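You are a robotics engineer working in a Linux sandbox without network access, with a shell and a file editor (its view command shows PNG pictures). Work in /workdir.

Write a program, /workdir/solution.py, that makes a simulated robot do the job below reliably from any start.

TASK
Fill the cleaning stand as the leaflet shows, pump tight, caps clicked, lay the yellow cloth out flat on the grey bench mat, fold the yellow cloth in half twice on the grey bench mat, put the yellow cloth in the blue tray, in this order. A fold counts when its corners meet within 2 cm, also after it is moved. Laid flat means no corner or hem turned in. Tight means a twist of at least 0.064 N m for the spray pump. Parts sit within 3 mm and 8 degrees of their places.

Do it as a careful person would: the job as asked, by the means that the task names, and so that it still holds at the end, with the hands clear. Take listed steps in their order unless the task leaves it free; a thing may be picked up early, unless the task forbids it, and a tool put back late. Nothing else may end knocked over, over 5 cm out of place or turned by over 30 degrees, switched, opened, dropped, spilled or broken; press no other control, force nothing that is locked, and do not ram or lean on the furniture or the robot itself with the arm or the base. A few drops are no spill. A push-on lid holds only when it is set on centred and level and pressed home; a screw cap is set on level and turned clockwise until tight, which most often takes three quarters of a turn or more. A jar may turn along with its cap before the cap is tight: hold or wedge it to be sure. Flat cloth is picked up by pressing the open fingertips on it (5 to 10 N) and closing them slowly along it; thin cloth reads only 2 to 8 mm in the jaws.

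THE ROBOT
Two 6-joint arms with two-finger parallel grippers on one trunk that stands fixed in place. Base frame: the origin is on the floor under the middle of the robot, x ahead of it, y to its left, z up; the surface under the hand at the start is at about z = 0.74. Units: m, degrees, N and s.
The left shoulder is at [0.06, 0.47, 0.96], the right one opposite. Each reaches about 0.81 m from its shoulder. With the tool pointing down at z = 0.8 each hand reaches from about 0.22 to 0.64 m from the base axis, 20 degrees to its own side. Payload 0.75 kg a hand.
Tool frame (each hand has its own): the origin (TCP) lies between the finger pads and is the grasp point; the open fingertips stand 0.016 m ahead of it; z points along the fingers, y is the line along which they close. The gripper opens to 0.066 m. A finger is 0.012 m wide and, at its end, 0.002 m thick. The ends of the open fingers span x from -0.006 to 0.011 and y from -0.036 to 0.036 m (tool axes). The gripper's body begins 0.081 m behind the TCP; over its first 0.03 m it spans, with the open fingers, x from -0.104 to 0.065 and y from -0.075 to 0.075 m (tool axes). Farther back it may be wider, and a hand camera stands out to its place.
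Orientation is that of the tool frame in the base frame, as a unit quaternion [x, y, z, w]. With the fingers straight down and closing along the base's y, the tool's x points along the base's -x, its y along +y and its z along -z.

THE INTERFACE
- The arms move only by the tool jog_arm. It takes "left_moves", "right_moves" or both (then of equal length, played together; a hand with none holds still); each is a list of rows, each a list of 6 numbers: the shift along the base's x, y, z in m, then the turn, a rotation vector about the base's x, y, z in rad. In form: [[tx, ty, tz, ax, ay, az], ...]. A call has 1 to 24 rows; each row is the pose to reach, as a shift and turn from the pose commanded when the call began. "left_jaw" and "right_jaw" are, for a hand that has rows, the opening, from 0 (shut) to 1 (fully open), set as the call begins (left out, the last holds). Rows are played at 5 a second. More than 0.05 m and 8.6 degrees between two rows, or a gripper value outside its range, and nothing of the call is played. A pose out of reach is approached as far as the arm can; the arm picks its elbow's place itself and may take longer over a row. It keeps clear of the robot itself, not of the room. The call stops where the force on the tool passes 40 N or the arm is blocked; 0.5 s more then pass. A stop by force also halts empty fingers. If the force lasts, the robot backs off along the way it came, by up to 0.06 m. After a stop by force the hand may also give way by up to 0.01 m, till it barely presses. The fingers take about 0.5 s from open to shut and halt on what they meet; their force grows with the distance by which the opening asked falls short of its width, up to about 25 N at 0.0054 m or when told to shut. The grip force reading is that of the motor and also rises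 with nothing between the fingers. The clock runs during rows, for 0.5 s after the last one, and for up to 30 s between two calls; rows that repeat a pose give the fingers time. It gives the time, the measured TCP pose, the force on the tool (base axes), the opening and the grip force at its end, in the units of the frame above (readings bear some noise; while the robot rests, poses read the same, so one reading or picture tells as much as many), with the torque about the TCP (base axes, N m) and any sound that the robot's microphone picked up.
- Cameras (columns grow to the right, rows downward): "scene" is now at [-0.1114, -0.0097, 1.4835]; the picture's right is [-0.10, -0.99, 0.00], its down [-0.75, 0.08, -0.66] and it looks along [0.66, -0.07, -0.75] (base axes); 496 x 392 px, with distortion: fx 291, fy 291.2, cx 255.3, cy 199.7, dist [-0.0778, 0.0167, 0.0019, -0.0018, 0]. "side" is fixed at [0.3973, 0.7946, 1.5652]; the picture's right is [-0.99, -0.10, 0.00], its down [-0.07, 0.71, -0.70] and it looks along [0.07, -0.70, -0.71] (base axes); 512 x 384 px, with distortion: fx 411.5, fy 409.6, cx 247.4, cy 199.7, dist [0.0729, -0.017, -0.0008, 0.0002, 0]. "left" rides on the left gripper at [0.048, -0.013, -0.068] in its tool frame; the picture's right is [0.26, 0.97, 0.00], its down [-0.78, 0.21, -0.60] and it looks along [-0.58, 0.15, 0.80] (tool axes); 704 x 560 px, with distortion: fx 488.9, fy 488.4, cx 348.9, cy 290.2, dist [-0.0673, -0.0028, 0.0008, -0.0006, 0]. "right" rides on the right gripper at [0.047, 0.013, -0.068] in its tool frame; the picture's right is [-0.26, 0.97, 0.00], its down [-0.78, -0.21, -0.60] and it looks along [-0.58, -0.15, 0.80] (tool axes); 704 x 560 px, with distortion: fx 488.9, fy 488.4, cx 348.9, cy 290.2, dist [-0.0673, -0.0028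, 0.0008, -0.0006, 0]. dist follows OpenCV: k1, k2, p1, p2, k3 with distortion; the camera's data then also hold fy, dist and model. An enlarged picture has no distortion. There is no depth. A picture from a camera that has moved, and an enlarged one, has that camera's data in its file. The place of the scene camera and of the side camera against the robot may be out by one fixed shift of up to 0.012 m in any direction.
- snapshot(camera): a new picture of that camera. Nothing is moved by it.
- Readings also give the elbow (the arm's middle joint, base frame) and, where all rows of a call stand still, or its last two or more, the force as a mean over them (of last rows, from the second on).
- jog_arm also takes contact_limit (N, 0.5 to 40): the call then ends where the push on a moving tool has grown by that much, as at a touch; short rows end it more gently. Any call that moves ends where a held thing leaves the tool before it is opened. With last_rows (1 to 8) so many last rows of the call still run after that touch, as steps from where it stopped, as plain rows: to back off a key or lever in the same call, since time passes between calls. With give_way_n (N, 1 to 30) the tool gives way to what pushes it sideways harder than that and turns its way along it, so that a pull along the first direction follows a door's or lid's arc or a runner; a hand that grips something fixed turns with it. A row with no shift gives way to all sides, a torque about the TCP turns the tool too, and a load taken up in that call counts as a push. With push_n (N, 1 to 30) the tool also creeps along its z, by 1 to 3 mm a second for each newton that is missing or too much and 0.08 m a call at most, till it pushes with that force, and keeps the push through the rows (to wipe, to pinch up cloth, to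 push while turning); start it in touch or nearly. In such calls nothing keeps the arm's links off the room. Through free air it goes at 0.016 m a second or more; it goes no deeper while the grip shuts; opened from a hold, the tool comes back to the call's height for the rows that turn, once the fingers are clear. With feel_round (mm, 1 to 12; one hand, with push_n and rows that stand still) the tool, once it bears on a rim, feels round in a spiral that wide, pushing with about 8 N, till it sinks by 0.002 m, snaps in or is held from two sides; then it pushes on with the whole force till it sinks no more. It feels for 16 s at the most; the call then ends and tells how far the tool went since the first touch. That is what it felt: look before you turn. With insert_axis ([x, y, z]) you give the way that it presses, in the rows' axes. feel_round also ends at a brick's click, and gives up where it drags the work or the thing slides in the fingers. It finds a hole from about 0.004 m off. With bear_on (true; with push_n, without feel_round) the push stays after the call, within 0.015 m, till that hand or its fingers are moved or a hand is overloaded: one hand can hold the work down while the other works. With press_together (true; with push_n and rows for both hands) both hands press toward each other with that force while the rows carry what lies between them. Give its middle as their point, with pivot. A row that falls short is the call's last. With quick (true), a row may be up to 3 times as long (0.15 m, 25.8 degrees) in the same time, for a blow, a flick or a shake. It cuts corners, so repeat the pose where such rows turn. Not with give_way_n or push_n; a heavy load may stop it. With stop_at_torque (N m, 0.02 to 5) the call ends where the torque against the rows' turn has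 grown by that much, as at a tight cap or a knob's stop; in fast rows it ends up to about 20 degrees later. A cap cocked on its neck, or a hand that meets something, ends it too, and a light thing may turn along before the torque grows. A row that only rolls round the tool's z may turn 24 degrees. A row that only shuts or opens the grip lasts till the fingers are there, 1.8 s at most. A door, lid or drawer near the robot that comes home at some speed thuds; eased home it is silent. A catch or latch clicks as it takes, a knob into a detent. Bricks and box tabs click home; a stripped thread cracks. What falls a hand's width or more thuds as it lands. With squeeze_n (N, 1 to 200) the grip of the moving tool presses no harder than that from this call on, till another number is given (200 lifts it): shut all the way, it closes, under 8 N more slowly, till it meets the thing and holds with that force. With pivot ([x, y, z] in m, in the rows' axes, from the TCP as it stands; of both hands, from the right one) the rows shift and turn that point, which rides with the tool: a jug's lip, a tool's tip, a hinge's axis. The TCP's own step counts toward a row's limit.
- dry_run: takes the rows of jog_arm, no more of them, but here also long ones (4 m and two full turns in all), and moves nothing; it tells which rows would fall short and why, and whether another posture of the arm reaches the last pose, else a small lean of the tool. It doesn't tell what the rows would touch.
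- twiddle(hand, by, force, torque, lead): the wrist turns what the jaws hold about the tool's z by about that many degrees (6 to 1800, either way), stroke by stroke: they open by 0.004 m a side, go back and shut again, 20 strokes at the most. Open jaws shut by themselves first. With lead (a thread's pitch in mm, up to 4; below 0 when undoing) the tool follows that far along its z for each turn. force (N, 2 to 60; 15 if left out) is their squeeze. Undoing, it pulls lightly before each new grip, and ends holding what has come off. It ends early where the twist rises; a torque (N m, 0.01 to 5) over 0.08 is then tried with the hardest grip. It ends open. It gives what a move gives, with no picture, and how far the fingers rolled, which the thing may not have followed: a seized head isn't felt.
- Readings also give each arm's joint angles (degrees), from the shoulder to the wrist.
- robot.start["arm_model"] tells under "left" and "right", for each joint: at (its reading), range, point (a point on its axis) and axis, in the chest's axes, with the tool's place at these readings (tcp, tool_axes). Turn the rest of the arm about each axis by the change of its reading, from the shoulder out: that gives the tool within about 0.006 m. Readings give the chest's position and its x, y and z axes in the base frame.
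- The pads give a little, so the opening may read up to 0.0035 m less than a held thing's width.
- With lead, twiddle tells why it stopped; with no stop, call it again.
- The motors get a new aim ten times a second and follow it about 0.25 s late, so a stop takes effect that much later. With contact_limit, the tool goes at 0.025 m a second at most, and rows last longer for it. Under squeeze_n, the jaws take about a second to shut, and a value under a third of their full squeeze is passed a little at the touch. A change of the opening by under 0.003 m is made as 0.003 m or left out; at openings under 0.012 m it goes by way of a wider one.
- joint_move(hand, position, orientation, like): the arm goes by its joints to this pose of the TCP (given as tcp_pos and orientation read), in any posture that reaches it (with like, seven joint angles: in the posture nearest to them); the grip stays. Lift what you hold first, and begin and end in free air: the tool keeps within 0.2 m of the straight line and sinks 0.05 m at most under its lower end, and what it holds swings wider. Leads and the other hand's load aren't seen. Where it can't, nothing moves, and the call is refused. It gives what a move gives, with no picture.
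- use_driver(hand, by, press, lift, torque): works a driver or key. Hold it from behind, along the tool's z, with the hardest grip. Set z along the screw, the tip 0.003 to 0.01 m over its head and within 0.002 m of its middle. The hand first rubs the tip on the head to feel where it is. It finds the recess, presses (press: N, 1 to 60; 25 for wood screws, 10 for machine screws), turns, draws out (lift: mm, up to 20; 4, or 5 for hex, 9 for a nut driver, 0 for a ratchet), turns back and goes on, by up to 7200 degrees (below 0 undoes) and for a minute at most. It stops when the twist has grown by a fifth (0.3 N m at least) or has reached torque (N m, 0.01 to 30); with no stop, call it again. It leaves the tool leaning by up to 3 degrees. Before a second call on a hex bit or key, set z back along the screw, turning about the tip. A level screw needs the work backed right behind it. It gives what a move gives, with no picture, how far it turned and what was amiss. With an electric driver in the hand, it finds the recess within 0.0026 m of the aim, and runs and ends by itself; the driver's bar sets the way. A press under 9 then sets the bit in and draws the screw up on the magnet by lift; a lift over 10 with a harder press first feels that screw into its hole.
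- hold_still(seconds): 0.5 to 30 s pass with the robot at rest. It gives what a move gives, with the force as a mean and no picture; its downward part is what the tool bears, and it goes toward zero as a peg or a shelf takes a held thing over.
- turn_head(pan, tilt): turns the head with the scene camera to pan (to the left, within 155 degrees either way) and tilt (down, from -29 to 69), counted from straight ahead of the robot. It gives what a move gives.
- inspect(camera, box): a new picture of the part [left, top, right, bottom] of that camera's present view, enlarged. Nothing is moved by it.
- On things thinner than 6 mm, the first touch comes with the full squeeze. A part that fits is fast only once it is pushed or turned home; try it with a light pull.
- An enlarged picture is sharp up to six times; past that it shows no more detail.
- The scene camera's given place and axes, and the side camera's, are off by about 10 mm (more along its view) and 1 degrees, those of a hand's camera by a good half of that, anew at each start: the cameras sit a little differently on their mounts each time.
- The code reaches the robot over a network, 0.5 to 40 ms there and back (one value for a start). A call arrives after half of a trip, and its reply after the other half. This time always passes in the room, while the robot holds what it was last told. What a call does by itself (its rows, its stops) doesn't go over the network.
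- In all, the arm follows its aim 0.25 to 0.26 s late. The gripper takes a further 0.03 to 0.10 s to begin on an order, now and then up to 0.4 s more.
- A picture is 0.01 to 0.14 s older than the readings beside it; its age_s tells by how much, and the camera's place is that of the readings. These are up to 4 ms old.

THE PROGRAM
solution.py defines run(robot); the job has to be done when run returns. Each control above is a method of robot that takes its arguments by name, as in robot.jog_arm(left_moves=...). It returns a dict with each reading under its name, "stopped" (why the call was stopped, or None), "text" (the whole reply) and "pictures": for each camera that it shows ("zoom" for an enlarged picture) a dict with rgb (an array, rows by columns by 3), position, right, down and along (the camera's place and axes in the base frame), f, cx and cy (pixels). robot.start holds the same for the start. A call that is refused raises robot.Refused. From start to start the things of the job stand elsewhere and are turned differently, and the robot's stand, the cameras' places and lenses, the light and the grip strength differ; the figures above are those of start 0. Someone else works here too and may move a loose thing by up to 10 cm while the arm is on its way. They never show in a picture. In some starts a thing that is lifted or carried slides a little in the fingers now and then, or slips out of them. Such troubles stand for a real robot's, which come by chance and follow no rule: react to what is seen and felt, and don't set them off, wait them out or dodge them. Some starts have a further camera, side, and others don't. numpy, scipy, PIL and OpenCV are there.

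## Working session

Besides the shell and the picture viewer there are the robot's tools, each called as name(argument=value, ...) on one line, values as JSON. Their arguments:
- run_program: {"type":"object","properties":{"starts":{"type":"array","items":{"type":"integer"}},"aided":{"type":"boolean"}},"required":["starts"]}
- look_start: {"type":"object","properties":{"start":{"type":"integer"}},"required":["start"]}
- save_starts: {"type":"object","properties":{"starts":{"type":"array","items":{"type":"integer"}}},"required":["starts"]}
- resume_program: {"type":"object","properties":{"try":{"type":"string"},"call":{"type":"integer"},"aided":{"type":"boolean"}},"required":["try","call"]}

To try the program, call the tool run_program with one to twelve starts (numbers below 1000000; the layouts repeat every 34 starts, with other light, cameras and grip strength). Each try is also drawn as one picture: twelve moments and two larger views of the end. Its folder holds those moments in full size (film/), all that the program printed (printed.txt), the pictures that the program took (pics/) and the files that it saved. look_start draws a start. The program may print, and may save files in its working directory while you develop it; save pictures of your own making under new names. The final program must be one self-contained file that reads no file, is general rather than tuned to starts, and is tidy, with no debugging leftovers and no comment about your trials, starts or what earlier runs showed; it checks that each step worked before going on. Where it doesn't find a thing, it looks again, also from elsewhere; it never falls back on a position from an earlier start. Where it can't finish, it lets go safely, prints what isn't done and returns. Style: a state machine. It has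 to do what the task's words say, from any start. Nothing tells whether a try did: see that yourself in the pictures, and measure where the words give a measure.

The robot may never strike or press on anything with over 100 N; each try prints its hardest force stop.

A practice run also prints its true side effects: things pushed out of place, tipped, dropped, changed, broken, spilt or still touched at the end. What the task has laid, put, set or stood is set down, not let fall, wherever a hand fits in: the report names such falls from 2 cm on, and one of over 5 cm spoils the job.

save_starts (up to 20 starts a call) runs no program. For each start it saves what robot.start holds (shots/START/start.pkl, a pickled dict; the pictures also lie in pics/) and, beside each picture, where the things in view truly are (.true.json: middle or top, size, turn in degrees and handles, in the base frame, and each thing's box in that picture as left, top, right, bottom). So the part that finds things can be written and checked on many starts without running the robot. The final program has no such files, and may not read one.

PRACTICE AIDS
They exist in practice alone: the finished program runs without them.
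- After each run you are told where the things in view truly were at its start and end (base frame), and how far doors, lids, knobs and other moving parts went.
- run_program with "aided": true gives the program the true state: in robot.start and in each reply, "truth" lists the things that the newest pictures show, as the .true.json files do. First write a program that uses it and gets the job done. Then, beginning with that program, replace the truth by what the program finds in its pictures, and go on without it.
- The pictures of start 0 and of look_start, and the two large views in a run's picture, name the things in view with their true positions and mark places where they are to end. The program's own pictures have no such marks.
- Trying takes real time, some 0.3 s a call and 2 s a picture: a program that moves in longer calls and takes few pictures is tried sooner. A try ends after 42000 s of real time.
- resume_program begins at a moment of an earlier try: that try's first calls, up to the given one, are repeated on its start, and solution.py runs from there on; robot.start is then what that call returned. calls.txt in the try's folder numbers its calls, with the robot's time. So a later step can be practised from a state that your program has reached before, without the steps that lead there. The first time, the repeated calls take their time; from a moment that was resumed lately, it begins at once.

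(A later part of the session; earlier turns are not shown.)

```bash
cd /workdir; cat parts/p90_job.py parts/p80_outline.py
```

```text
# ---------------------------------------------------------------- the state machine

STEPS = [("mount", "spray bottle"), ("mount", "spray pump"), ("tighten", "spray pump"), ("mount", "blue cap"),
         ("click", "blue cap"), ("mount", "dust brush"), ("mount", "swab tube"), ("mount", "green cap"),
         ("click", "green cap"), ("mount", "dust blower")]
CLOTH_STEPS = ["lay the cloth out flat", "fold the cloth", "fold the cloth again", "put the cloth in the tray"]
MOST_TRIES = {"survey": 3, "mount": 11, "tighten": 14, "click": 3, "spread": 24, "fold": 10, "stow": 5, "recover": 40}


def folds_shown(outline):
    """How many neat folds the cloth has by its outline, or None if it has no neat shape."""
    quad = outline.quad()
    sides, fill = sides_of(quad), outline.area / area_of(quad)
    note("  SHAPE", sides * 1e3, length(quad[:2] - quad[2:]) * 1e3, "fill %.3f area %.3f" % (fill, outline.area / 0.09),
         [round(c.quality, 1) for c in outline.corners])
    short, long = sides[::2], sides[1::2]
    square = all(corner_near([outline], point, unit(quad.mean(0) - point), 0.012, 0.5) is not None for point in quad)
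    if square and outline.area > 0.93 * CLOTH_SIDE ** 2 and sides.min() > 0.281 and sides.max() < 0.32:
        return 0
    if fill > 0.9 and long.min() > 0.27 and long.max() < 0.325 and short.min() > 0.12 and short.max() < 0.175:
        return 1
    if fill > 0.88 and sides.min() > 0.115 and sides.max() < 0.185:
        return 2
    return None


class Job:
    """Each state does one thing, checks it and returns the next state; any trouble leads to recover."""

    def __init__(self, robot):
        self.cell = Cell(robot)
        self.bench = Bench(self.cell)
        self.fitter, self.folder = Fitter(self.bench), Folder(self.bench)
        self.tries, self.fastened = Counter(), set()
        self.name, self.transfer, self.outline = None, None, None
        self.searches, self.folds_made, self.cloth_done = 0, 0, 0
        self.resume = self.survey

    def run(self):
        state = self.survey
        while state:
            try:
                note("STATE", state.__name__, self.name)
                state = state()
            except Trouble as trouble:
                note(f"Trouble in {state.__name__}: {trouble}.")
                state = self.recover if self.may_try("recover") else self.finish

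    def may_try(self, action, name=None):
        self.tries[action, name] += 1
        return self.tries[action, name] <= MOST_TRIES[action]

    def is_done(self, action, name):
        return name in (self.bench.mounted if action == "mount" else self.fastened)

    def survey(self):
        if not self.may_try("survey"):
            return self.finish
        for hand in HANDS:
            self.cell.anchor(hand, PARKED[hand])
        self.bench.survey()
        probe("survey")
        self.resume = self.choose
        return self.choose

    def choose(self):
        """The first step at the stand that is still to be done and may still be tried."""
        self.fastened &= self.bench.mounted
        for action, name in STEPS:
            ready = self.bench.has_seat(name) if action == "mount" else name in self.bench.mounted
            if ready and not self.is_done(action, name) and self.may_try(action, name):
                self.name = name
                return {"mount": self.fetch, "tighten": self.tighten, "click": self.click}[action]
        return self.review_stand

    def review_stand(self):
        """Go on to the cloth if, with the hands out of the way, all that was mounted still shows in its place."""
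        mounted = set(self.bench.mounted)
        self.fitter.park()
        self.bench.refresh()
        if self.bench.mounted == mounted:
            self.resume = self.judge_cloth
        return self.resume

    def fetch(self):
        """Pick the part up; if that hand cannot mount it so, put it where it can be taken better."""
        fitter, bench = self.fitter, self.bench
        if self.name not in bench.things or self.tries["mount", self.name] % 4 == 0:
            return self.search
        self.transfer, direct = fitter.plan(self.name)
        between = self.transfer.place.tool * self.transfer.grip.held
        fitter.pick(self.transfer)
        if direct:
            return self.mount
        fitter.set_down(self.transfer.place.tool, between)
        return self.choose

    def search(self):
        """Look for a missing part with the hands' cameras, over another stretch of the mat each time."""
        self.fitter.park()
        self.bench.forget(self.name)
        self.searches += 1
        self.bench.refresh(self.bench.look_round(self.bench.mat_point(0.26, (0.65, 0.2, 0.45, 0.1)[self.searches % 4])))
        if self.name not in self.bench.things:
            raise Trouble(f"the {self.name} is not in sight")
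        return self.choose

    def mount(self):
        fitter, name = self.fitter, self.name
        fitter.carry(self.transfer.place.tool.shifted(UP * (entry_of(name) + 0.025)))
        seat = fitter.insert(fitter.sight_seat, entry_of(name))
        fitter.let_go(self.transfer.grip.opening(0.009))
        fitter.check_mount(name, seat)
        probe("mounted", name)
        if name.endswith("cap") and "snap" in self.cell.heard:
            self.fastened.add(name)
        return self.choose

    def tighten(self):
        fitter = self.fitter
        stuck, down = fitter.tighten(), fitter.screwed_down()
        note("  screwed", stuck, down * 1e3)
        probe("mounted", self.name)
        if stuck and down > THREAD_TRAVEL:
            self.fastened.add(self.name)
        elif stuck:
            fitter.stuck = 1.0
        return self.choose

    def click(self):
        fitter, name = self.fitter, self.name
        clicked = fitter.press_home(name)
        fitter.check_mount(name, self.bench.seat(name))
        probe("mounted", name)
        if clicked:
            self.fastened.add(name)
        return self.choose

    def judge_cloth(self):
        """Look how far the cloth has got; only folds that were made from the flat count."""
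        self.outline = self.folder.look(2 ** self.folds_made)
        probe("judge")
        folds = folds_shown(self.outline)
        overhangs = not cell_values(self.bench.mat, self.outline.points + AHEAD * 0.012).all()
        if folds is None or folds > self.folds_made or folds == 0 and overhangs and self.tries["spread", None] < 10:
            self.cloth_done = self.folds_made = 0
            return self.spread if self.may_try("spread") else self.finish
        self.cloth_done = folds + 1
        if folds < 2:
            return self.fold if self.may_try("fold") else self.finish
        if np.abs(self.bench.things["tray"].pose.local(self.outline.points)[:, :2]).max() < 0.107:
            self.cloth_done = len(CLOTH_STEPS)
            return self.finish
        return self.stow if self.may_try("stow") else self.finish

    def spread(self):
        if self.bench.things["tray"].distance(self.outline.points).min() < 0.02:
            self.bench.find_again("tray")
        self.folder.open_up(self.outline, boldness=min(0.15 * (self.tries["spread", None] - 1), 1.0))
        return self.judge_cloth

    def fold(self):
        """Make the next fold; a cloth that lies where it cannot be folded is laid out anew."""
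        folder, quad = self.folder, self.outline.quad()
        try:
            plan = (folder.plan_first_fold if self.cloth_done == 1 else folder.plan_second_fold)(quad)
        except Trouble as trouble:
            note("  no plan", trouble)
            return self.spread
        self.folds_made = self.cloth_done
        folder.fold(quad, *plan)
        return self.judge_cloth

    def stow(self):
        self.bench.find_again("tray")
        self.folder.stow(self.outline)
        return self.judge_cloth

    def let_go_safely(self):
        self.folder.put_down()
        if self.fitter.load:
            self.fitter.put_back()
        for hand in HANDS:
            self.fitter.withdraw(hand)

    def recover(self):
        """Empty the hands, take them out of the way, and look where things are now."""
        self.let_go_safely()
        if self.resume == self.choose:
            self.bench.refresh()
        return self.resume

    def finish(self):
        try:
            self.let_go_safely()
        except Trouble as trouble:
            note(f"The hands are not clear: {trouble}.")
        left = [f"{action} the {name}" for action, name in STEPS if not self.is_done(action, name)]
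        left += CLOTH_STEPS[self.cloth_done:]
        note("Not done: " + ", ".join(left) + "." if left else "The job is done.")


def run(robot):
    Job(robot).run()
# ---------------------------------------------------------------- seeing the cloth

CLOTH_SIDE, LAYER = 0.30, 0.004
HEM_FOOT, LAYER_RISE = 0.002, 0.0058  # the height of the lowest hem's lower edge, and what each layer adds to the top
OUTLINE_STEP = 0.002


def cloth_mask(view):
    """The pixels of the largest yellow patch."""
    redness, blueness, bright = np.moveaxis(tones(view), -1, 0)
    yellow = (blueness < -0.4) & (redness > -0.15) & (redness < 0.1 - 0.22 * blueness) & (bright > -1.8)
    yellow = cv2.morphologyEx(yellow.astype(np.uint8), cv2.MORPH_OPEN, np.ones((3, 3)))
    count, labels, stats, _ = cv2.connectedComponentsWithStats(yellow)
    if count < 2 or stats[1:, cv2.CC_STAT_AREA].max() < 300:
        raise Trouble("the cloth is not in sight")
    return ndimage.binary_fill_holes(labels == 1 + stats[1:, cv2.CC_STAT_AREA].argmax())


class Corner:
    """A corner of the cloth's outline: where it is, the ways along its two edges, and how like a sewn corner it is."""

    def __init__(self, points, shown, index):
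        self.index, self.place = index, points[index]
        near, far = (points.take(index + np.array([steps, -steps]), 0, mode="wrap") for steps in (5, 22))
        self.edges = unit(far - near)
        self.inward = unit(np.cross(UP, self.edges[0] - self.edges[1]))
        tip_angle, angle = angle_between(*(near - self.place)), angle_between(*(far - self.place))
        self.quality = ramp(tip_angle, 140 * DEG, 100 * DEG) * ramp(angle, 135 * DEG, 100 * DEG)
        self.sharpness = ramp(angle, 80 * DEG, 50 * DEG)
        self.quality *= shown.take(index + np.arange(-10, 11), mode="wrap").all()


class Outline:
    """The cloth's outline, anticlockwise, as one picture shows it if the cloth lies so many layers high."""

    def __init__(self, view, layers=1):
        self.view, self.mask = view, cloth_mask(view)
        contours = cv2.findContours(self.mask.astype(np.uint8), cv2.RETR_EXTERNAL, cv2.CHAIN_APPROX_NONE)[0]
        pixels = ndimage.gaussian_filter1d(max(contours, key=len)[:, 0].astype(float), 1.2, 0, mode="wrap")
        foot = view.on_level(pixels, TABLE + HEM_FOOT)
        pixels, foot = (own[::int(np.sign(area_of(foot)))] for own in (pixels, foot))
        slope = (outward_normals(foot, 6) * (foot - view.pose.p)).sum(1) / (view.pose.p[2] - TABLE)
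        points = view.on_level(pixels, TABLE + HEM_FOOT + ramp(slope, -0.1, 0.1) * (layers * LAYER_RISE - HEM_FOOT))
        run = np.r_[0, np.cumsum(length(np.diff(points[:, :2], axis=0)))]
        self.points = np.array([np.interp(np.arange(0, run[-1], OUTLINE_STEP), run, axis) for axis in points.T]).T
        pixels, clear = view.project(self.points), ndimage.distance_transform_cdt(~view.hidden)
        self.shown = view.shows(pixels, 3) & ((view.pick(clear, pixels) * view.pixel_size(self.points) > 0.003) | ~view.hidden.any())
        self.points[:, 2] = TABLE + layers * LAYER
        self.layers, self.area, self.normals = layers, area_of(self.points), outward_normals(self.points, 3)
        bend = sum(self.bends(steps) for steps in (4, 8, 14)) / 3
        peaks = np.flatnonzero((bend == ndimage.maximum_filter1d(bend, 25, mode="wrap")) & (bend > 35 * DEG))
        self.corners = [Corner(self.points, self.shown, index) for index in peaks]

    def bends(self, steps):
        """How far the outline turns left at each point, taken over so many steps either way."""
        before, after = self.points - np.roll(self.points, steps, 0), np.roll(self.points, -steps, 0) - self.points
        return np.arctan2(np.cross(before, after)[:, 2], (before * after).sum(1))

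    def run_between(self, first, second):
        """The length of the outline from one corner on to the other."""
        return (second.index - first.index) % len(self.points) * OUTLINE_STEP

    def quad(self):
        """The four outermost points: near left, near right, far right, far left."""
        skew = cv2.minAreaRect(self.points[:, :2].astype(np.float32))[2]
        skew = ((skew + 45) % 90 - 45) * DEG
        return np.array([self.points[(self.points @ heading(skew + way * DEG)).argmax()] for way in (135, 225, 315, 45)])

    def hem_offset(self, corner, outward, along, reach, extent):
        """How far outside a corner its outermost hem runs, and how far along that way it first shows; or None."""
        off, run = (self.points - corner) @ outward, (self.points - corner) @ along
        on_hem = self.shown & (self.normals @ outward > 0.85) & (np.abs(off) < reach) & (-reach < run) & (run < extent)
        first = run[on_hem].min(initial=extent)
        on_hem &= run < first + 0.01 + 0.01 * self.layers
        return (np.quantile(off[on_hem], 0.8), max(first, 0)) if on_hem.sum() >= 4 else None

    def height_on_ray(self, eye, point):
        """Where the ray from another eye to a point of the table first meets this picture's cloth, from below; or None."""
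        ray = point + np.outer(np.arange(0, 0.07, 0.002), (eye - point) / (eye - point)[2])
        pixels = self.view.project(ray)
        meets = self.view.pick(self.mask, pixels) & self.view.shows(pixels)
        return ray[meets.argmax()] if meets.any() else None


def corner_near(outlines, place, inward, reach, least_quality=0.15):
    """Where the outlines have a corner that opens that way, within reach of the place; or None."""
    found = [corner.place for outline in outlines for corner in outline.corners
             if corner.quality > least_quality and length(corner.place - place) < reach and corner.inward @ inward > 0.8]
    return np.mean(found, 0) if found else None


def square_corners(outlines, guesses, inwards, reach, extent):
    """Square corners where the outlines show their hems, and how many hems do; hidden corners go along with the others."""
    own = np.eye(len(guesses))
    ties = np.kron(np.r_[0.01 * own, 0.12 * np.diff(own, axis=0)], np.eye(2))
    corners, hems = guesses, []
    for span in (reach, min(reach, 0.012)):
        hems = []
        for k, outline, side in itertools.product(range(len(own)), outlines, (-1, 1)):
            outward, along = rot_z(side * 135 * DEG) @ inwards[k], rot_z(side * 45 * DEG) @ inwards[k]
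            hem = outline.hem_offset(corners[k], outward, along, span, extent + span - 0.012)
            if hem:
                hems.append(np.r_[np.kron(own[k], outward[:2]), hem[0]] / (1 + hem[1] / 0.02))
        rows = np.array([*np.pad(ties, [(0, 0), (0, 1)]), *hems])
        shifts = np.linalg.lstsq(rows[:, :-1], rows[:, -1], rcond=None)[0]
        corners = corners + np.pad(shifts.reshape(-1, 2), [(0, 0), (0, 1)])
    return corners, len(hems)


def sides_of(quad):
    """The lengths of the near, right, far and left side."""
    return length(np.roll(quad, -1, 0) - quad)


def area_of(points):
    """The area inside a closed line; below zero where it runs clockwise."""
    return np.cross(points, np.roll(points, -1, 0))[:, 2].sum() / 2


def outward_normals(points, steps):
    return unit(np.cross(np.roll(points, -steps, 0) - np.roll(points, steps, 0), UP))
```

```bash
cd /workdir; sed -n 272,340p parts/p85_cloth.py
```

```text
            spent = self.setbacks and any(length(at_height(corner.place - spot, 0)) < 0.07 for spot in self.last_held)
            return (0.1 + 0.9 * corner.quality) * (0.35 if spent else 1)

        options = [(0.001, (Corner(outline.points, outline.shown, index),)) for index in range(0, len(outline.points), 20)]
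        for corner in outline.corners:
            pull = at_height(place + LEFT * 0.13 - corner.place, 0)
            gain = ramp(length(pull), 0.03, 0.1) * (1 - 0.5 * unit(pull) @ corner.inward) / 1.5
            gain *= ramp(outline.area / CLOTH_SIDE ** 2, 0.85, 0.65)
            options.append((trust(corner) * (1 + corner.sharpness if stuck else 0.25 * gain + 0.01), (corner,)))
        for pair in itertools.permutations(outline.corners, 2):
            if 0.12 < length(pair[0].place - pair[1].place) < 0.33:
                run = min(outline.run_between(*pair), outline.run_between(*pair[::-1]))
                ease = 1 - 0.15 * abs(turning_to_square(*pair)) - (pair[0].place[0] + pair[1].place[0]) / 2 + place[0]
                options.append((trust(pair[0]) * trust(pair[1]) * ease * (0.1 + np.exp(-((run - CLOTH_SIDE) / 0.07) ** 2)), pair))
        return options

    def open_up(self, outline, boldness):
        """Do the likeliest thing to get the cloth flat; with more boldness, unlikelier things get their turn.

        Corners by which the cloth has hung in vain are trusted less; a cloth that stays small is stuck in itself.
        """
        self.setbacks = self.setbacks + 1 if outline.area < 1.06 * self.area_when_hung else 0
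        stuck = self.setbacks > 0 and outline.area / CLOTH_SIDE ** 2 < (0.62 if self.setbacks < 3 else 0.88)
        self.area_when_hung = 0.0
        place = self.work_place()
        options = [(worth * np.exp(boldness * self.chance.normal()), corners)
                   for worth, corners in self.choices(outline, place, stuck)]
        for worth, corners in sorted(options, key=lambda option: -option[0]):
            try:
                pinches, waypoints = (self.plan_hang(place, *corners) if len(corners) == 2 else
                                      cheapest(self.plan_drag, [(hand, place, *corners, stuck) for hand in HANDS]))
            except Trouble:
                continue
            note("  ACTION", worth, [(c.place[:2], c.quality) for c in corners], "stuck", stuck)
            for (hand, near), corner in zip(self.peek(pinches).items(), corners):
                tip = corner.place + corner.inward * 0.006
                seen = near.height_on_ray(outline.view.pose.p, tip)
                if seen is None:
                    raise Trouble("the cloth is not where it was")
                pinches[hand].shift(seen - tip)
            self.take(pinches)
            self.sweep(waypoints)
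            if len(corners) == 2:
                self.lay_out(pinches, place, turning_to_square(*corners))
                self.area_when_hung = outline.area * (len(self.holding) == 2)
            self.last_held = [self.tip(hand).p - AHEAD * BITE for hand in self.holding]
            self.let_go(-AHEAD)
            return
        raise Trouble("no corner of the cloth is within reach")

    def plan_drag(self, hand, place, corner, stuck):
        """One hand draws a corner to the near left of the work place; a stuck cloth is hung and turned on the way."""
        goal, far = place + TRAIL[-1], place + TRAIL[1] if stuck else corner.place
        turning = wrap(bearing(far - goal) - bearing(corner.inward))
        turning = wrap(2 * turning + np.pi) / 2 if stuck else np.clip(turning, -70 * DEG, 70 * DEG)
        pinches = {hand: Pinch(corner.place, corner.inward, self.chance.uniform(0.02, 0.03) if stuck else 0.044)}
        cost, spot = self.plan_pinches(pinches, 15 if stuck else 90, {hand: (goal, turning)}), pinches[hand].spot
        if stuck:
            stations = zip([(spot + place + TRAIL[0]) / 2, *(place + TRAIL)], (0, 0.5, 1, 1, 1))
        else:
            rise = 0.03 + 0.12 * ramp(unit(goal - spot) @ corner.inward, 0, 0.7)
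            stations = [(spot + (goal - spot) * share + UP * z, share) for share, z in ((0.2, rise), (0.6, rise), (1, 0))]
        return cost, pinches, [self.posed(pinches, {hand: tip}, turning * share) for tip, share in stations]

    def plan_hang(self, place, *pair):
        """Both hands lift a corner each, and bring them side by side over the work place."""
        turning, along = turning_to_square(*pair), unit(pair[0].place - pair[1].place)
        if abs(turning) > 125 * DEG:
            raise Trouble("the arms would cross")
```

```bash
cd /workdir; cat parts/p40_arm.py parts/p72_mover.py
```

```text
# ---------------------------------------------------------------- moving the arms

ROW_SHIFT, ROW_TURN, MOST_ROWS = 0.048, 8.3 * DEG, 24
COMPLIANCE = np.array([0.25, 0.14, 0.13, 0.8, 0.8, 5.0]) * DEG  # of each joint, per N m


def straight(hand, start, end, step):
    """Poses on the straight way, turning the way round that the wrist can go."""
    move = start.offset_to(end)
    if length(move[3:]) > 1.5:
        halfway = forward(hand, (inverse(hand, start) + inverse(hand, end)) / 2).R
        move[3:] = min(move[3:], move[3:] - 2 * np.pi * unit(move[3:]),
                       key=lambda way: length(rotvec_of(turn(way / 2) @ start.R @ halfway.T)))
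    return [Pose(start.p + move[:3] * s, turn(move[3:] * s) @ start.R) for s in eased(move, step)]


def by_joints(hand, start, end, step):
    """Poses on the way on which all joints turn evenly."""
    first, last = inverse(hand, start), inverse(hand, end)
    move = np.r_[start.offset_to(end)[:3], (last - first)[3:] * 1.2]
    return [forward(hand, first + (last - first) * s) for s in eased(move, step)]


def eased(move, step):
    """The shares of a move that its rows reach; a fast move ends on a short row."""
    rows = max(length(move[:3]) / step, length(move[3:]) / (7.5 * DEG))
    count = max(1, int(np.ceil(rows)))
    shares = np.arange(1, count + 1) / count
    return np.r_[shares[:-1], 1 - 0.2 / count, 1] if rows > 0.5 and step > 0.015 else shares


def fits_rows(hand, aims):
    """Whether each step between these joint aims is short enough for a row."""
    poses = [forward(hand, aim) for aim in aims]
    steps = np.array([start.offset_to(end) for start, end in zip(poses, poses[1:])])
    return length(steps[:, :3]).max() < ROW_SHIFT and length(steps[:, 3:]).max() < ROW_TURN


class Arm:
    """One arm: where it truly is, and how far its soft, rubbing joints have to be led."""

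    def __init__(self, hand, calibration, reply):
        self.hand = hand
        self.calibration = calibration
        self.read(reply)
        self.aim = self.q.copy()
        self.lean = np.zeros(6)
        self.anchored = False

    def read(self, reply):
        self.q = read_joints(self.hand, reply)
        self.width = reply[self.hand + "_grip_width"]
        self.force = np.array(reply[self.hand + "_contact_force"])
        self.torque = np.array(reply[self.hand + "_wrist_torque"])

    @property
    def pose(self):
        return forward(self.hand, self.q + self.calibration.offsets(self.hand))

    def give(self, q):
        """How far each joint sags under its aim, and the half width of its friction band."""
        _, wrist, tool, axes = chain(self.hand, q)
        lever = (length((wrist - SHOULDER[self.hand])[:2]) + length((tool.p - SHOULDER[self.hand])[:2])) / 2
        hanging = -np.cross(axes[3:5], tool.p - wrist)[:, 2]
        sag = np.array([0, 3.0 * lever - 0.15, 0.4, 1.7 * hanging[0], 1.7 * hanging[1] - 0.05, 0])
        band = np.array([0.2, 0.45 + 1.6 * lever, 0.5, 0.35, 0.3, 0.3])
        return sag * DEG, band * DEG

    def aims_along(self, poses):
        """Joint aims that lead the true tool through the poses."""
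        aims, place = [], self.q.copy()
        for pose in poses:
            q = inverse(self.hand, pose) - self.calibration.offsets(self.hand)
            sag, band = self.give(q)
            moves = np.abs(q - place) > 0.25 * DEG
            self.lean = np.where(moves, np.sign(q - place), self.lean * [0.5, 1, 0.8, 0.5, 0.5, 0.5])
            place = np.where(moves, q, place)
            aims.append(q - sag + self.lean * band)
        return aims

    def pushing(self, force):
        """The change of the joints' aims that makes a blocked tool push with that force."""
        return COMPLIANCE * (force @ jacobian(self.hand, self.q)[:3])


class Cell:
    """The robot with both arms and its cameras."""

    def __init__(self, robot):
        self.robot = robot
        self.calibration = Calibration()
        self.arms = {hand: Arm(hand, self.calibration, robot.start) for hand in HANDS}
        self.lens = dict(robot.start["pictures"])
        self.heard = ""

    def call(self, control, **arguments):
        try:
            reply = getattr(self.robot, control)(**arguments)
        except self.robot.Refused as refusal:
            raise Trouble(f"{control} was refused: {refusal}") from refusal
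        for arm in self.arms.values():
            if arm.hand + "_tcp_pos" in reply:
                arm.read(reply)
        self.heard += reply["text"]
        return reply

    def anchor(self, hand, pose):
        """Go there by the joints, through free air; afterwards the commanded pose is known."""
        arm = self.arms[hand]
        aim = arm.aims_along([pose])[-1]
        commanded = forward(hand, aim)
        self.call("joint_move", hand=hand, position=commanded.p.tolist(), like=readings_of(hand, aim).tolist(),
                  orientation=Rotation.from_matrix(commanded.R).as_quat().tolist())
        arm.aim, arm.anchored = aim, True

    def play(self, aims, jaws=None, **options):
        """Send joint aims, a list for each hand, as rows; returns why the robot stopped, if it did."""
        rows = {hand: [self.arms[hand].aim] for hand in aims}
        for k in range(max(len(own) for own in aims.values())):
            for parts in itertools.count(1):
                legs = {hand: np.linspace(rows[hand][-1], own[min(k, len(own) - 1)], parts + 1) for hand, own in aims.items()}
                if all(fits_rows(hand, leg) for hand, leg in legs.items()):
                    break
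            for hand, leg in legs.items():
                rows[hand] += list(leg[1:])
        pending = {hand: own[1:] for hand, own in rows.items()}
        stopped = None
        while any(pending.values()) and not stopped:
            arguments = dict(options)
            for hand in aims:
                arm, batch = self.arms[hand], pending[hand][:MOST_ROWS]
                start = forward(hand, arm.aim)
                arguments[hand + "_moves"] = [start.offset_to(forward(hand, aim)).tolist() for aim in batch]
                if jaws and hand in jaws:
                    arguments[hand + "_jaw"] = float(np.clip(jaws[hand] / JAW_SPAN, 0, 1))
                arm.aim, pending[hand] = batch[-1], pending[hand][MOST_ROWS:]
            reply = self.call("jog_arm", **arguments)
            stopped = reply["stopped"] or ("a pose was out of reach" if "out of reach" in reply["text"] else None)
        if stopped:
            for hand in aims:
                self.lose_anchor(hand)
        return stopped

    def lose_anchor(self, hand):
        """The robot has changed the arm's aim by itself, to about the one that keeps the arm where it is."""
        arm = self.arms[hand]
        arm.aim, arm.anchored = arm.q - arm.give(arm.q)[0], False

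    def follow(self, paths, jaws=None, **options):
        """Lead the hands through lists of true poses."""
        stopped = self.play({hand: self.arms[hand].aims_along(path) for hand, path in paths.items()}, jaws, **options)
        if stopped:
            raise Trouble("the move was stopped: " + stopped)

    def move(self, hand, pose, step=0.04, jaw=None, **options):
        self.move_both({hand: pose}, step, None if jaw is None else {hand: jaw}, **options)

    def move_both(self, poses, step=0.04, jaws=None, **options):
        self.follow({hand: straight(hand, self.arms[hand].pose, pose, step) for hand, pose in poses.items()}, jaws, **options)

    def grip(self, jaws, rows=1, **options):
        """Stand still while the fingers go to these openings."""
        self.play({hand: [self.arms[hand].aim] * rows for hand in jaws}, jaws, **options)

    def view(self, camera, around=None, margin=0.0):
        """A new picture, or the part of it around some points, enlarged, with a margin in metres."""
        if around is None:
            picture = self.lens[camera] = self.call("snapshot", camera=camera)["pictures"][camera]
        else:
            whole, points = self.placed(camera, self.lens[camera]), np.reshape(around, (-1, 3))
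            pixels = whole.project(points)
            half = np.ptp(pixels, axis=0) / 2 + margin / whole.pixel_size(points.mean(0))
            half = whole.size * np.clip((half / whole.size).max(), 1 / 12, 0.5)
            middle = np.clip((pixels.min(0) + pixels.max(0)) / 2, half, whole.size - half)
            box = np.rint(np.r_[middle - half, middle + half]).astype(int).tolist()
            picture = self.call("inspect", camera=camera, box=box)["pictures"]["zoom"]
        view = self.placed(camera, picture)
        view.postures = {hand: (arm.q, arm.width) for hand, arm in self.arms.items()}
        self.hide_arms(view)
        return view

    def placed(self, camera, picture):
        basis = given_pose(picture) if camera == "scene" else self.arms[camera].q
        return View(picture, camera, basis, self.calibration.camera_pose(camera, basis))

    def hide_arms(self, view):
        pieces = []
        for hand, (q, width) in view.postures.items():
            pieces += arm_pieces(hand, q + self.calibration.offsets(hand), width)[:6 if hand == view.camera else None]
        hide_pieces(view, pieces)


def looking_at(hand, place, yaw, target):
    """The tool pose at this place whose camera has the target between and above the fingers."""
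    pose = Pose(place, tool_down(yaw))
    for _ in range(3):
        camera = pose * CAMERA_MOUNT[hand]
        pose.R = turn_between(camera.R @ unit([0, -0.08, 1]), unit(target - camera.p)) @ pose.R
    return pose


class Mover:
    """Takes the hands through free air."""

    def __init__(self, bench):
        self.bench, self.cell, self.planner = bench, bench.cell, Planner(bench)

    def travel(self, goals, width=None, load=None):
        """Go to a pose for each hand, on a clear route; load is the grip on a part that comes along."""
        arms, paths = self.cell.arms, {}
        for hand, goal in goals.items():
            legs = self.planner.route(hand, arms[hand].pose, goal, max(arms[hand].width, width or 0), load)
            paths[hand] = [pose for leg in legs for pose in leg + leg[-1:]][:-1]
        self.cell.follow(paths, None if width is None else dict.fromkeys(goals, width))
        for hand, goal in goals.items():
            if length(arms[hand].pose.p - goal.p) > 0.009:
                self.cell.anchor(hand, goal)
            if length(arms[hand].pose.p - goal.p) > 0.014:
                raise Trouble(f"the {hand} hand falls short")

    def park(self, hands=HANDS):
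        away = {hand: PARKED[hand] for hand in hands if length(self.cell.arms[hand].pose.p - PARKED[hand].p) > 0.03}
        if away:
            self.travel(away)

    def withdraw(self, hand):
        """Open the fingers and take the hand up and away, from wherever it has come to a stop."""
        arm = self.cell.arms[hand]
        if length(arm.pose.p - PARKED[hand].p) > 0.03:
            if arm.width < 0.055:
                self.cell.grip({hand: arm.width + 0.012}, 2, squeeze_n=200)
            back = arm.pose * HOVER
            rise = UP * max(0, TABLE + 0.15 - arm.pose.p[2])
            high = pulled_in(hand, back.shifted(rise + 0.03 * unit(at_height(PARKED[hand].p - back.p, 0))))
            self.cell.play({hand: arm.aims_along(straight(hand, arm.pose, back, 0.012) + straight(hand, back, high, 0.025))})
            self.cell.anchor(hand, high)
            try:
                self.park([hand])
            except Trouble:
                self.cell.anchor(hand, PARKED[hand])
```

```bash
cd /workdir; cat parts/p65_bench.py
```

```text
# ---------------------------------------------------------------- the bench

PARKED = {"left": Pose([0.22, 0.56, 1.05], tool_down(0)), "right": Pose([0.24, -0.52, 1.05], tool_down(0))}
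# Viewpoints round the stand: x from the stand, y, z and the hand's yaw in degrees.
VIEWPOINTS = {"left": [(-0.20, 0.46, 0.97, -50), (-0.30, 0.34, 1.03, -80), (-0.26, 0.17, 0.96, -5),
                       (-0.08, 0.10, 0.96, 60), (-0.07, 0.34, 0.99, -55)],
              "right": [(-0.07, -0.12, 0.96, 40), (-0.08, -0.12, 1.08, 120), (-0.07, -0.30, 0.96, 120),
                        (-0.23, -0.30, 1.02, 30), (-0.29, -0.14, 0.98, 70)]}
PLATFORM_EDGE = np.array([0.178, 0.862])  # x and z of the upper front edge of the robot's body
IN_REACH = np.min([length((CELLS - SHOULDER[hand])[..., :2]) for hand in HANDS], 0) < 0.76


class Bench:
    """Where the things on the bench are, and how much room there is between them."""

    def __init__(self, cell):
        self.cell = cell
        self.things = {}
        self.mounted = set()
        self.glimpses = []  # pictures from a hand's camera that may show what has gone amiss
        self.mat = np.ones(CELLS.shape[:2], bool)
        self.heap = np.zeros(CELLS.shape[:2])

    def survey(self):
        """Look round the stand with all cameras, calibrate them, and find everything."""
        cell = self.cell
        cell.call("turn_head", pan=3, tilt=50)
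        wide = cell.view("scene")
        guesses = likely_poses(FIXTURES["stand"][1], [wide], find_mat([wide]), 1)
        if not guesses:
            raise Trouble("the stand is not in sight")
        stand = guesses[0][1].p + UP * 0.03
        views = [cell.view("scene", stand + [-0.1, 0, 0], 0.27), cell.view("scene", stand + [0.1, -0.04, 0.08], 0.22)]
        views += self.look_round(stand)
        support = cell.calibration.solve(views)
        if any(sum(count >= 12 for view, count in zip(views, support) if view.camera == camera) < least
               for camera, least in (("scene", 1), ("left", 3), ("right", 3))):
            raise Trouble("the cameras do not see enough of the same features")
        wide.pose = cell.calibration.camera_pose("scene", wide.basis)
        for view in views + [wide]:
            cell.hide_arms(view)
        self.mat = find_mat([wide])
        self.things = {"leaflet": find_leaflet(cell.calibration.landmarks, at_height(stand, TABLE), self.mat, wide)}
        views += self.overview()
        for name in list(FIXTURES) + list(PARTS):
            if not self.locate(name, views) and name in ("stand", "tray"):
                raise Trouble(f"the {name} is not in sight")

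    def look_round(self, target):
        """Pictures of a place from both hands' cameras, taken from all sides."""
        cell, views = self.cell, []
        for spots in zip(*VIEWPOINTS.values()):
            cell.move_both({hand: looking_at(hand, [min(target[0], 0.62) + x, y, z], yaw * DEG, target + [0.02, 0, 0.02])
                            for hand, (x, y, z, yaw) in zip(VIEWPOINTS, spots)}, 0.045, dict.fromkeys(HANDS, JAW_SPAN))
            views += [cell.view(hand) for hand in HANDS]
        cell.move_both(PARKED, 0.045)
        return views

    def mat_point(self, ahead, right):
        """The point of the mat that far from its near left corner."""
        cells = CELLS[self.mat]
        return np.array([cells[:, 0].min() + ahead, cells[:, 1].max() - right, TABLE])

    def overview(self):
        """Enlarged pictures of the whole mat; they also tell where the cloth lies."""
        views = [self.cell.view("scene", self.mat_point(0.21, right), 0.2) for right in (0.14, 0.44, 0.72)]
        self.mark_cloth(views)
        return views

    def mark_cloth(self, views):
        cloth = ndimage.binary_opening(votes(views, CELLS, 8, 0, "yellow") > 0.4)
        self.heap = np.minimum(0.006 * cloth + ndimage.distance_transform_edt(cloth) * CELL, 0.055)

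    def open_cells(self, but, margin):
        """The cells on the mat and within a margin round it on which no other thing is known to stand."""
        allowed = ndimage.binary_dilation(self.mat, iterations=round(margin / CELL)) & IN_REACH
        for name, thing in self.things.items():
            if name == "leaflet":
                local = thing.pose.local(CELLS)
                allowed &= (local[..., 2] > 0) | (np.abs(local[..., 1]) > LEAFLET.size[1] / 2)
            elif name != but and {name, but} - {"block", "post", "dust brush"}:
                allowed &= ~ndimage.binary_fill_holes(thing.distance(CELLS + UP * 0.011) < 0.004)
        return allowed

    def others(self, *but):
        return [thing for name, thing in self.things.items() if name not in but]

    def locate(self, name, views, margin=0.016):
        """Search the views for a thing, in each way that it may rest; returns whether it was found."""
        shape, *rests = FIXTURES[name] if name in FIXTURES else (PARTS[name].shape, *PARTS[name].rests)
        allowed, matches = self.open_cells(name, margin), []
        for rest in rests:
            colour, edges, thing = search(shape, rest, views, allowed, self.others(name, "post"))
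            if colour > 0.2 and edges > 0.33 or name == "tray" and colour > 0.4:
                matches.append((edges * colour ** 0.3, thing))
                if edges > 0.6:
                    break
        if not matches:
            self.things.pop(name, None)
            return False
        thing = self.things[name] = max(matches, key=lambda match: match[0])[1]
        if name == "dust brush" and "block" in self.things and "post" not in self.things:
            block = self.things["block"].pose.p
            self.things["post"] = Thing(POST, Pose(at_height(2 * block - thing.pose.p, TABLE), np.eye(3)))
        return True

    def find_again(self, name):
        """Search for a thing round its last place; where it is hidden or found about there, it counts as unmoved."""
        known = self.things[name]
        found = self.locate(name, [self.cell.view("scene", known.pose.p, 0.25)])
        if not found or length(self.things[name].pose.p - known.pose.p) < 0.008:
            self.things[name] = known

    def forget(self, name):
        self.things.pop(name, None)
        self.mounted.discard(name)
        for rider in [rider for rider in self.mounted if MOUNTS[rider][0] == name]:
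            self.forget(rider)

    def on_seat(self, name, seat, more_views=()):
        """The part, as the cameras see it on or about its seat, and the share of its edges that show."""
        views = list(more_views) + [self.cell.view("scene", seat.p + UP * 0.04, 0.07)]
        thing, others, axis = Thing(PARTS[name].shape, seat), self.others(name), seat.R[:, 2]
        take_best(thing, views, twists(np.outer(np.arange(-8 if name == "spray pump" else -2, 9) * MM, axis)), others)
        edges = fit_edges(thing, views, wobble(1 * MM, 1.5 * MM, 2.5 * DEG), others)
        if edges < 0.6:
            other, leans = Thing(thing.shape, seat), np.arange(-32, 33, 4)[:, None] * DEG
            take_best(other, views, grid_of(twists(np.outer(np.arange(0, 26, 3) * MM, axis)), *(
                twists(turns=leans * way, about=axis * entry_of(name)) for way in np.eye(3)[:2])), others, 2 * MM)
            rival = fit_edges(other, views, wobble(2 * MM, 2 * MM, 3 * DEG), others)
            if rival > edges + 0.08:
                thing, edges = other, rival
        colour = colour_share(name, thing, views, others)
        note("  on seat", name, edges, colour)
        return thing, edges if colour is None or colour > 0.15 else 0.0

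    def seat(self, name):
        return seat_of(name, self.things[MOUNTS[name][0]])

    def has_seat(self, name):
        return MOUNTS[name][0] in self.mounted | {"stand"}

    def is_by_seat(self, name):
        thing = self.things[name]
        return self.has_seat(name) and not is_lying(thing) and length(thing.pose.p - self.seat(name).p) < 0.04

    def locate_on_seat(self, name, views):
        """Look whether a part is on its seat, be it ever so badly."""
        if not self.has_seat(name):
            return False
        thing, edges = self.on_seat(name, self.seat(name))
        if edges < 0.58 or (colour_share(name, thing, views, self.others()) or 0) < 0.25:
            return False
        self.things[name] = thing
        if sits_right(name, thing, self.seat(name)):
            self.mounted.add(name)
        return True

    def refresh_fixtures(self, views):
        """Search for the stand and the block where they no longer show; what they bear goes along with them."""
        for name, riders in (("stand", self.mounted), ("block", {"post"})):
            known = self.things.get(name)
            if known and fit_edges(Thing(known.shape, known.pose), views, table_freedom(known, 2 * MM), self.others(name)) < 0.4:
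                riders = {rider: self.things.pop(rider) for rider in riders & self.things.keys()}
                self.locate(name, views)
                move = self.things.setdefault(name, known).pose * known.pose.inverse()
                note("  fixture", name, known.pose.offset_to(self.things[name].pose) * 1e3)
                self.things.update({rider: Thing(thing.shape, move * thing.pose) for rider, thing in riders.items()})

    def refresh(self, more_views=()):
        """Check that the things are where they were, and search for those that are not."""
        views, self.glimpses = self.overview() + self.glimpses + list(more_views), []
        self.refresh_fixtures(views)
        for name in PARTS:
            if name in self.things:
                thing, others = Thing(PARTS[name].shape, self.things[name].pose), self.others(name)
                share = colour_share(name, thing, views, others)
                if share is not None and share < 0.3 and fit_edges(thing, views, table_freedom(thing, 2 * MM), others) < 0.45:
                    note("  gone", name, share)
                    self.forget(name)
        for name in MOUNTS:
            if name not in self.things and not self.locate_on_seat(name, views):
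                self.locate(name, views, 0.05 if len(views) > 3 else 0.016)

    def room(self, points, ignore=()):
        """How far each of the points keeps from the things and the robot's body."""
        heap = cell_values(self.heap, points) * ("cloth" not in ignore)
        room = np.where(heap > 0, np.maximum(points[:, 2] - TABLE - heap, 0.004), 1.0)
        room = np.minimum(room, length(np.maximum(points[:, ::2] - PLATFORM_EDGE, 0)))
        for name, thing in self.things.items():
            if name not in ignore:
                room = np.minimum(room, thing.distance(points))
        return room

    def arm_room(self, hand, pose, width, ignore=()):
        """How far the arm keeps from everything; the fingers may come nearer than the rest, and reach the table."""
        points = arm_skin(hand, pose, width)
        fingers, rest = points[:len(FINGER_SKIN)], points[len(FINGER_SKIN):]
        rest = rest[(rest[:, 2] < TABLE + 0.18) | (self.things["leaflet"].distance(rest) < 0.05)]
        room = min(self.room(fingers, ignore).min(), 3 * (fingers[:, 2].min() - TABLE) + 0.008)
        return min(room, self.room(rest, ignore).min() - 0.006, rest[:, 2].min() - TABLE - 0.01) if len(rest) else room
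```

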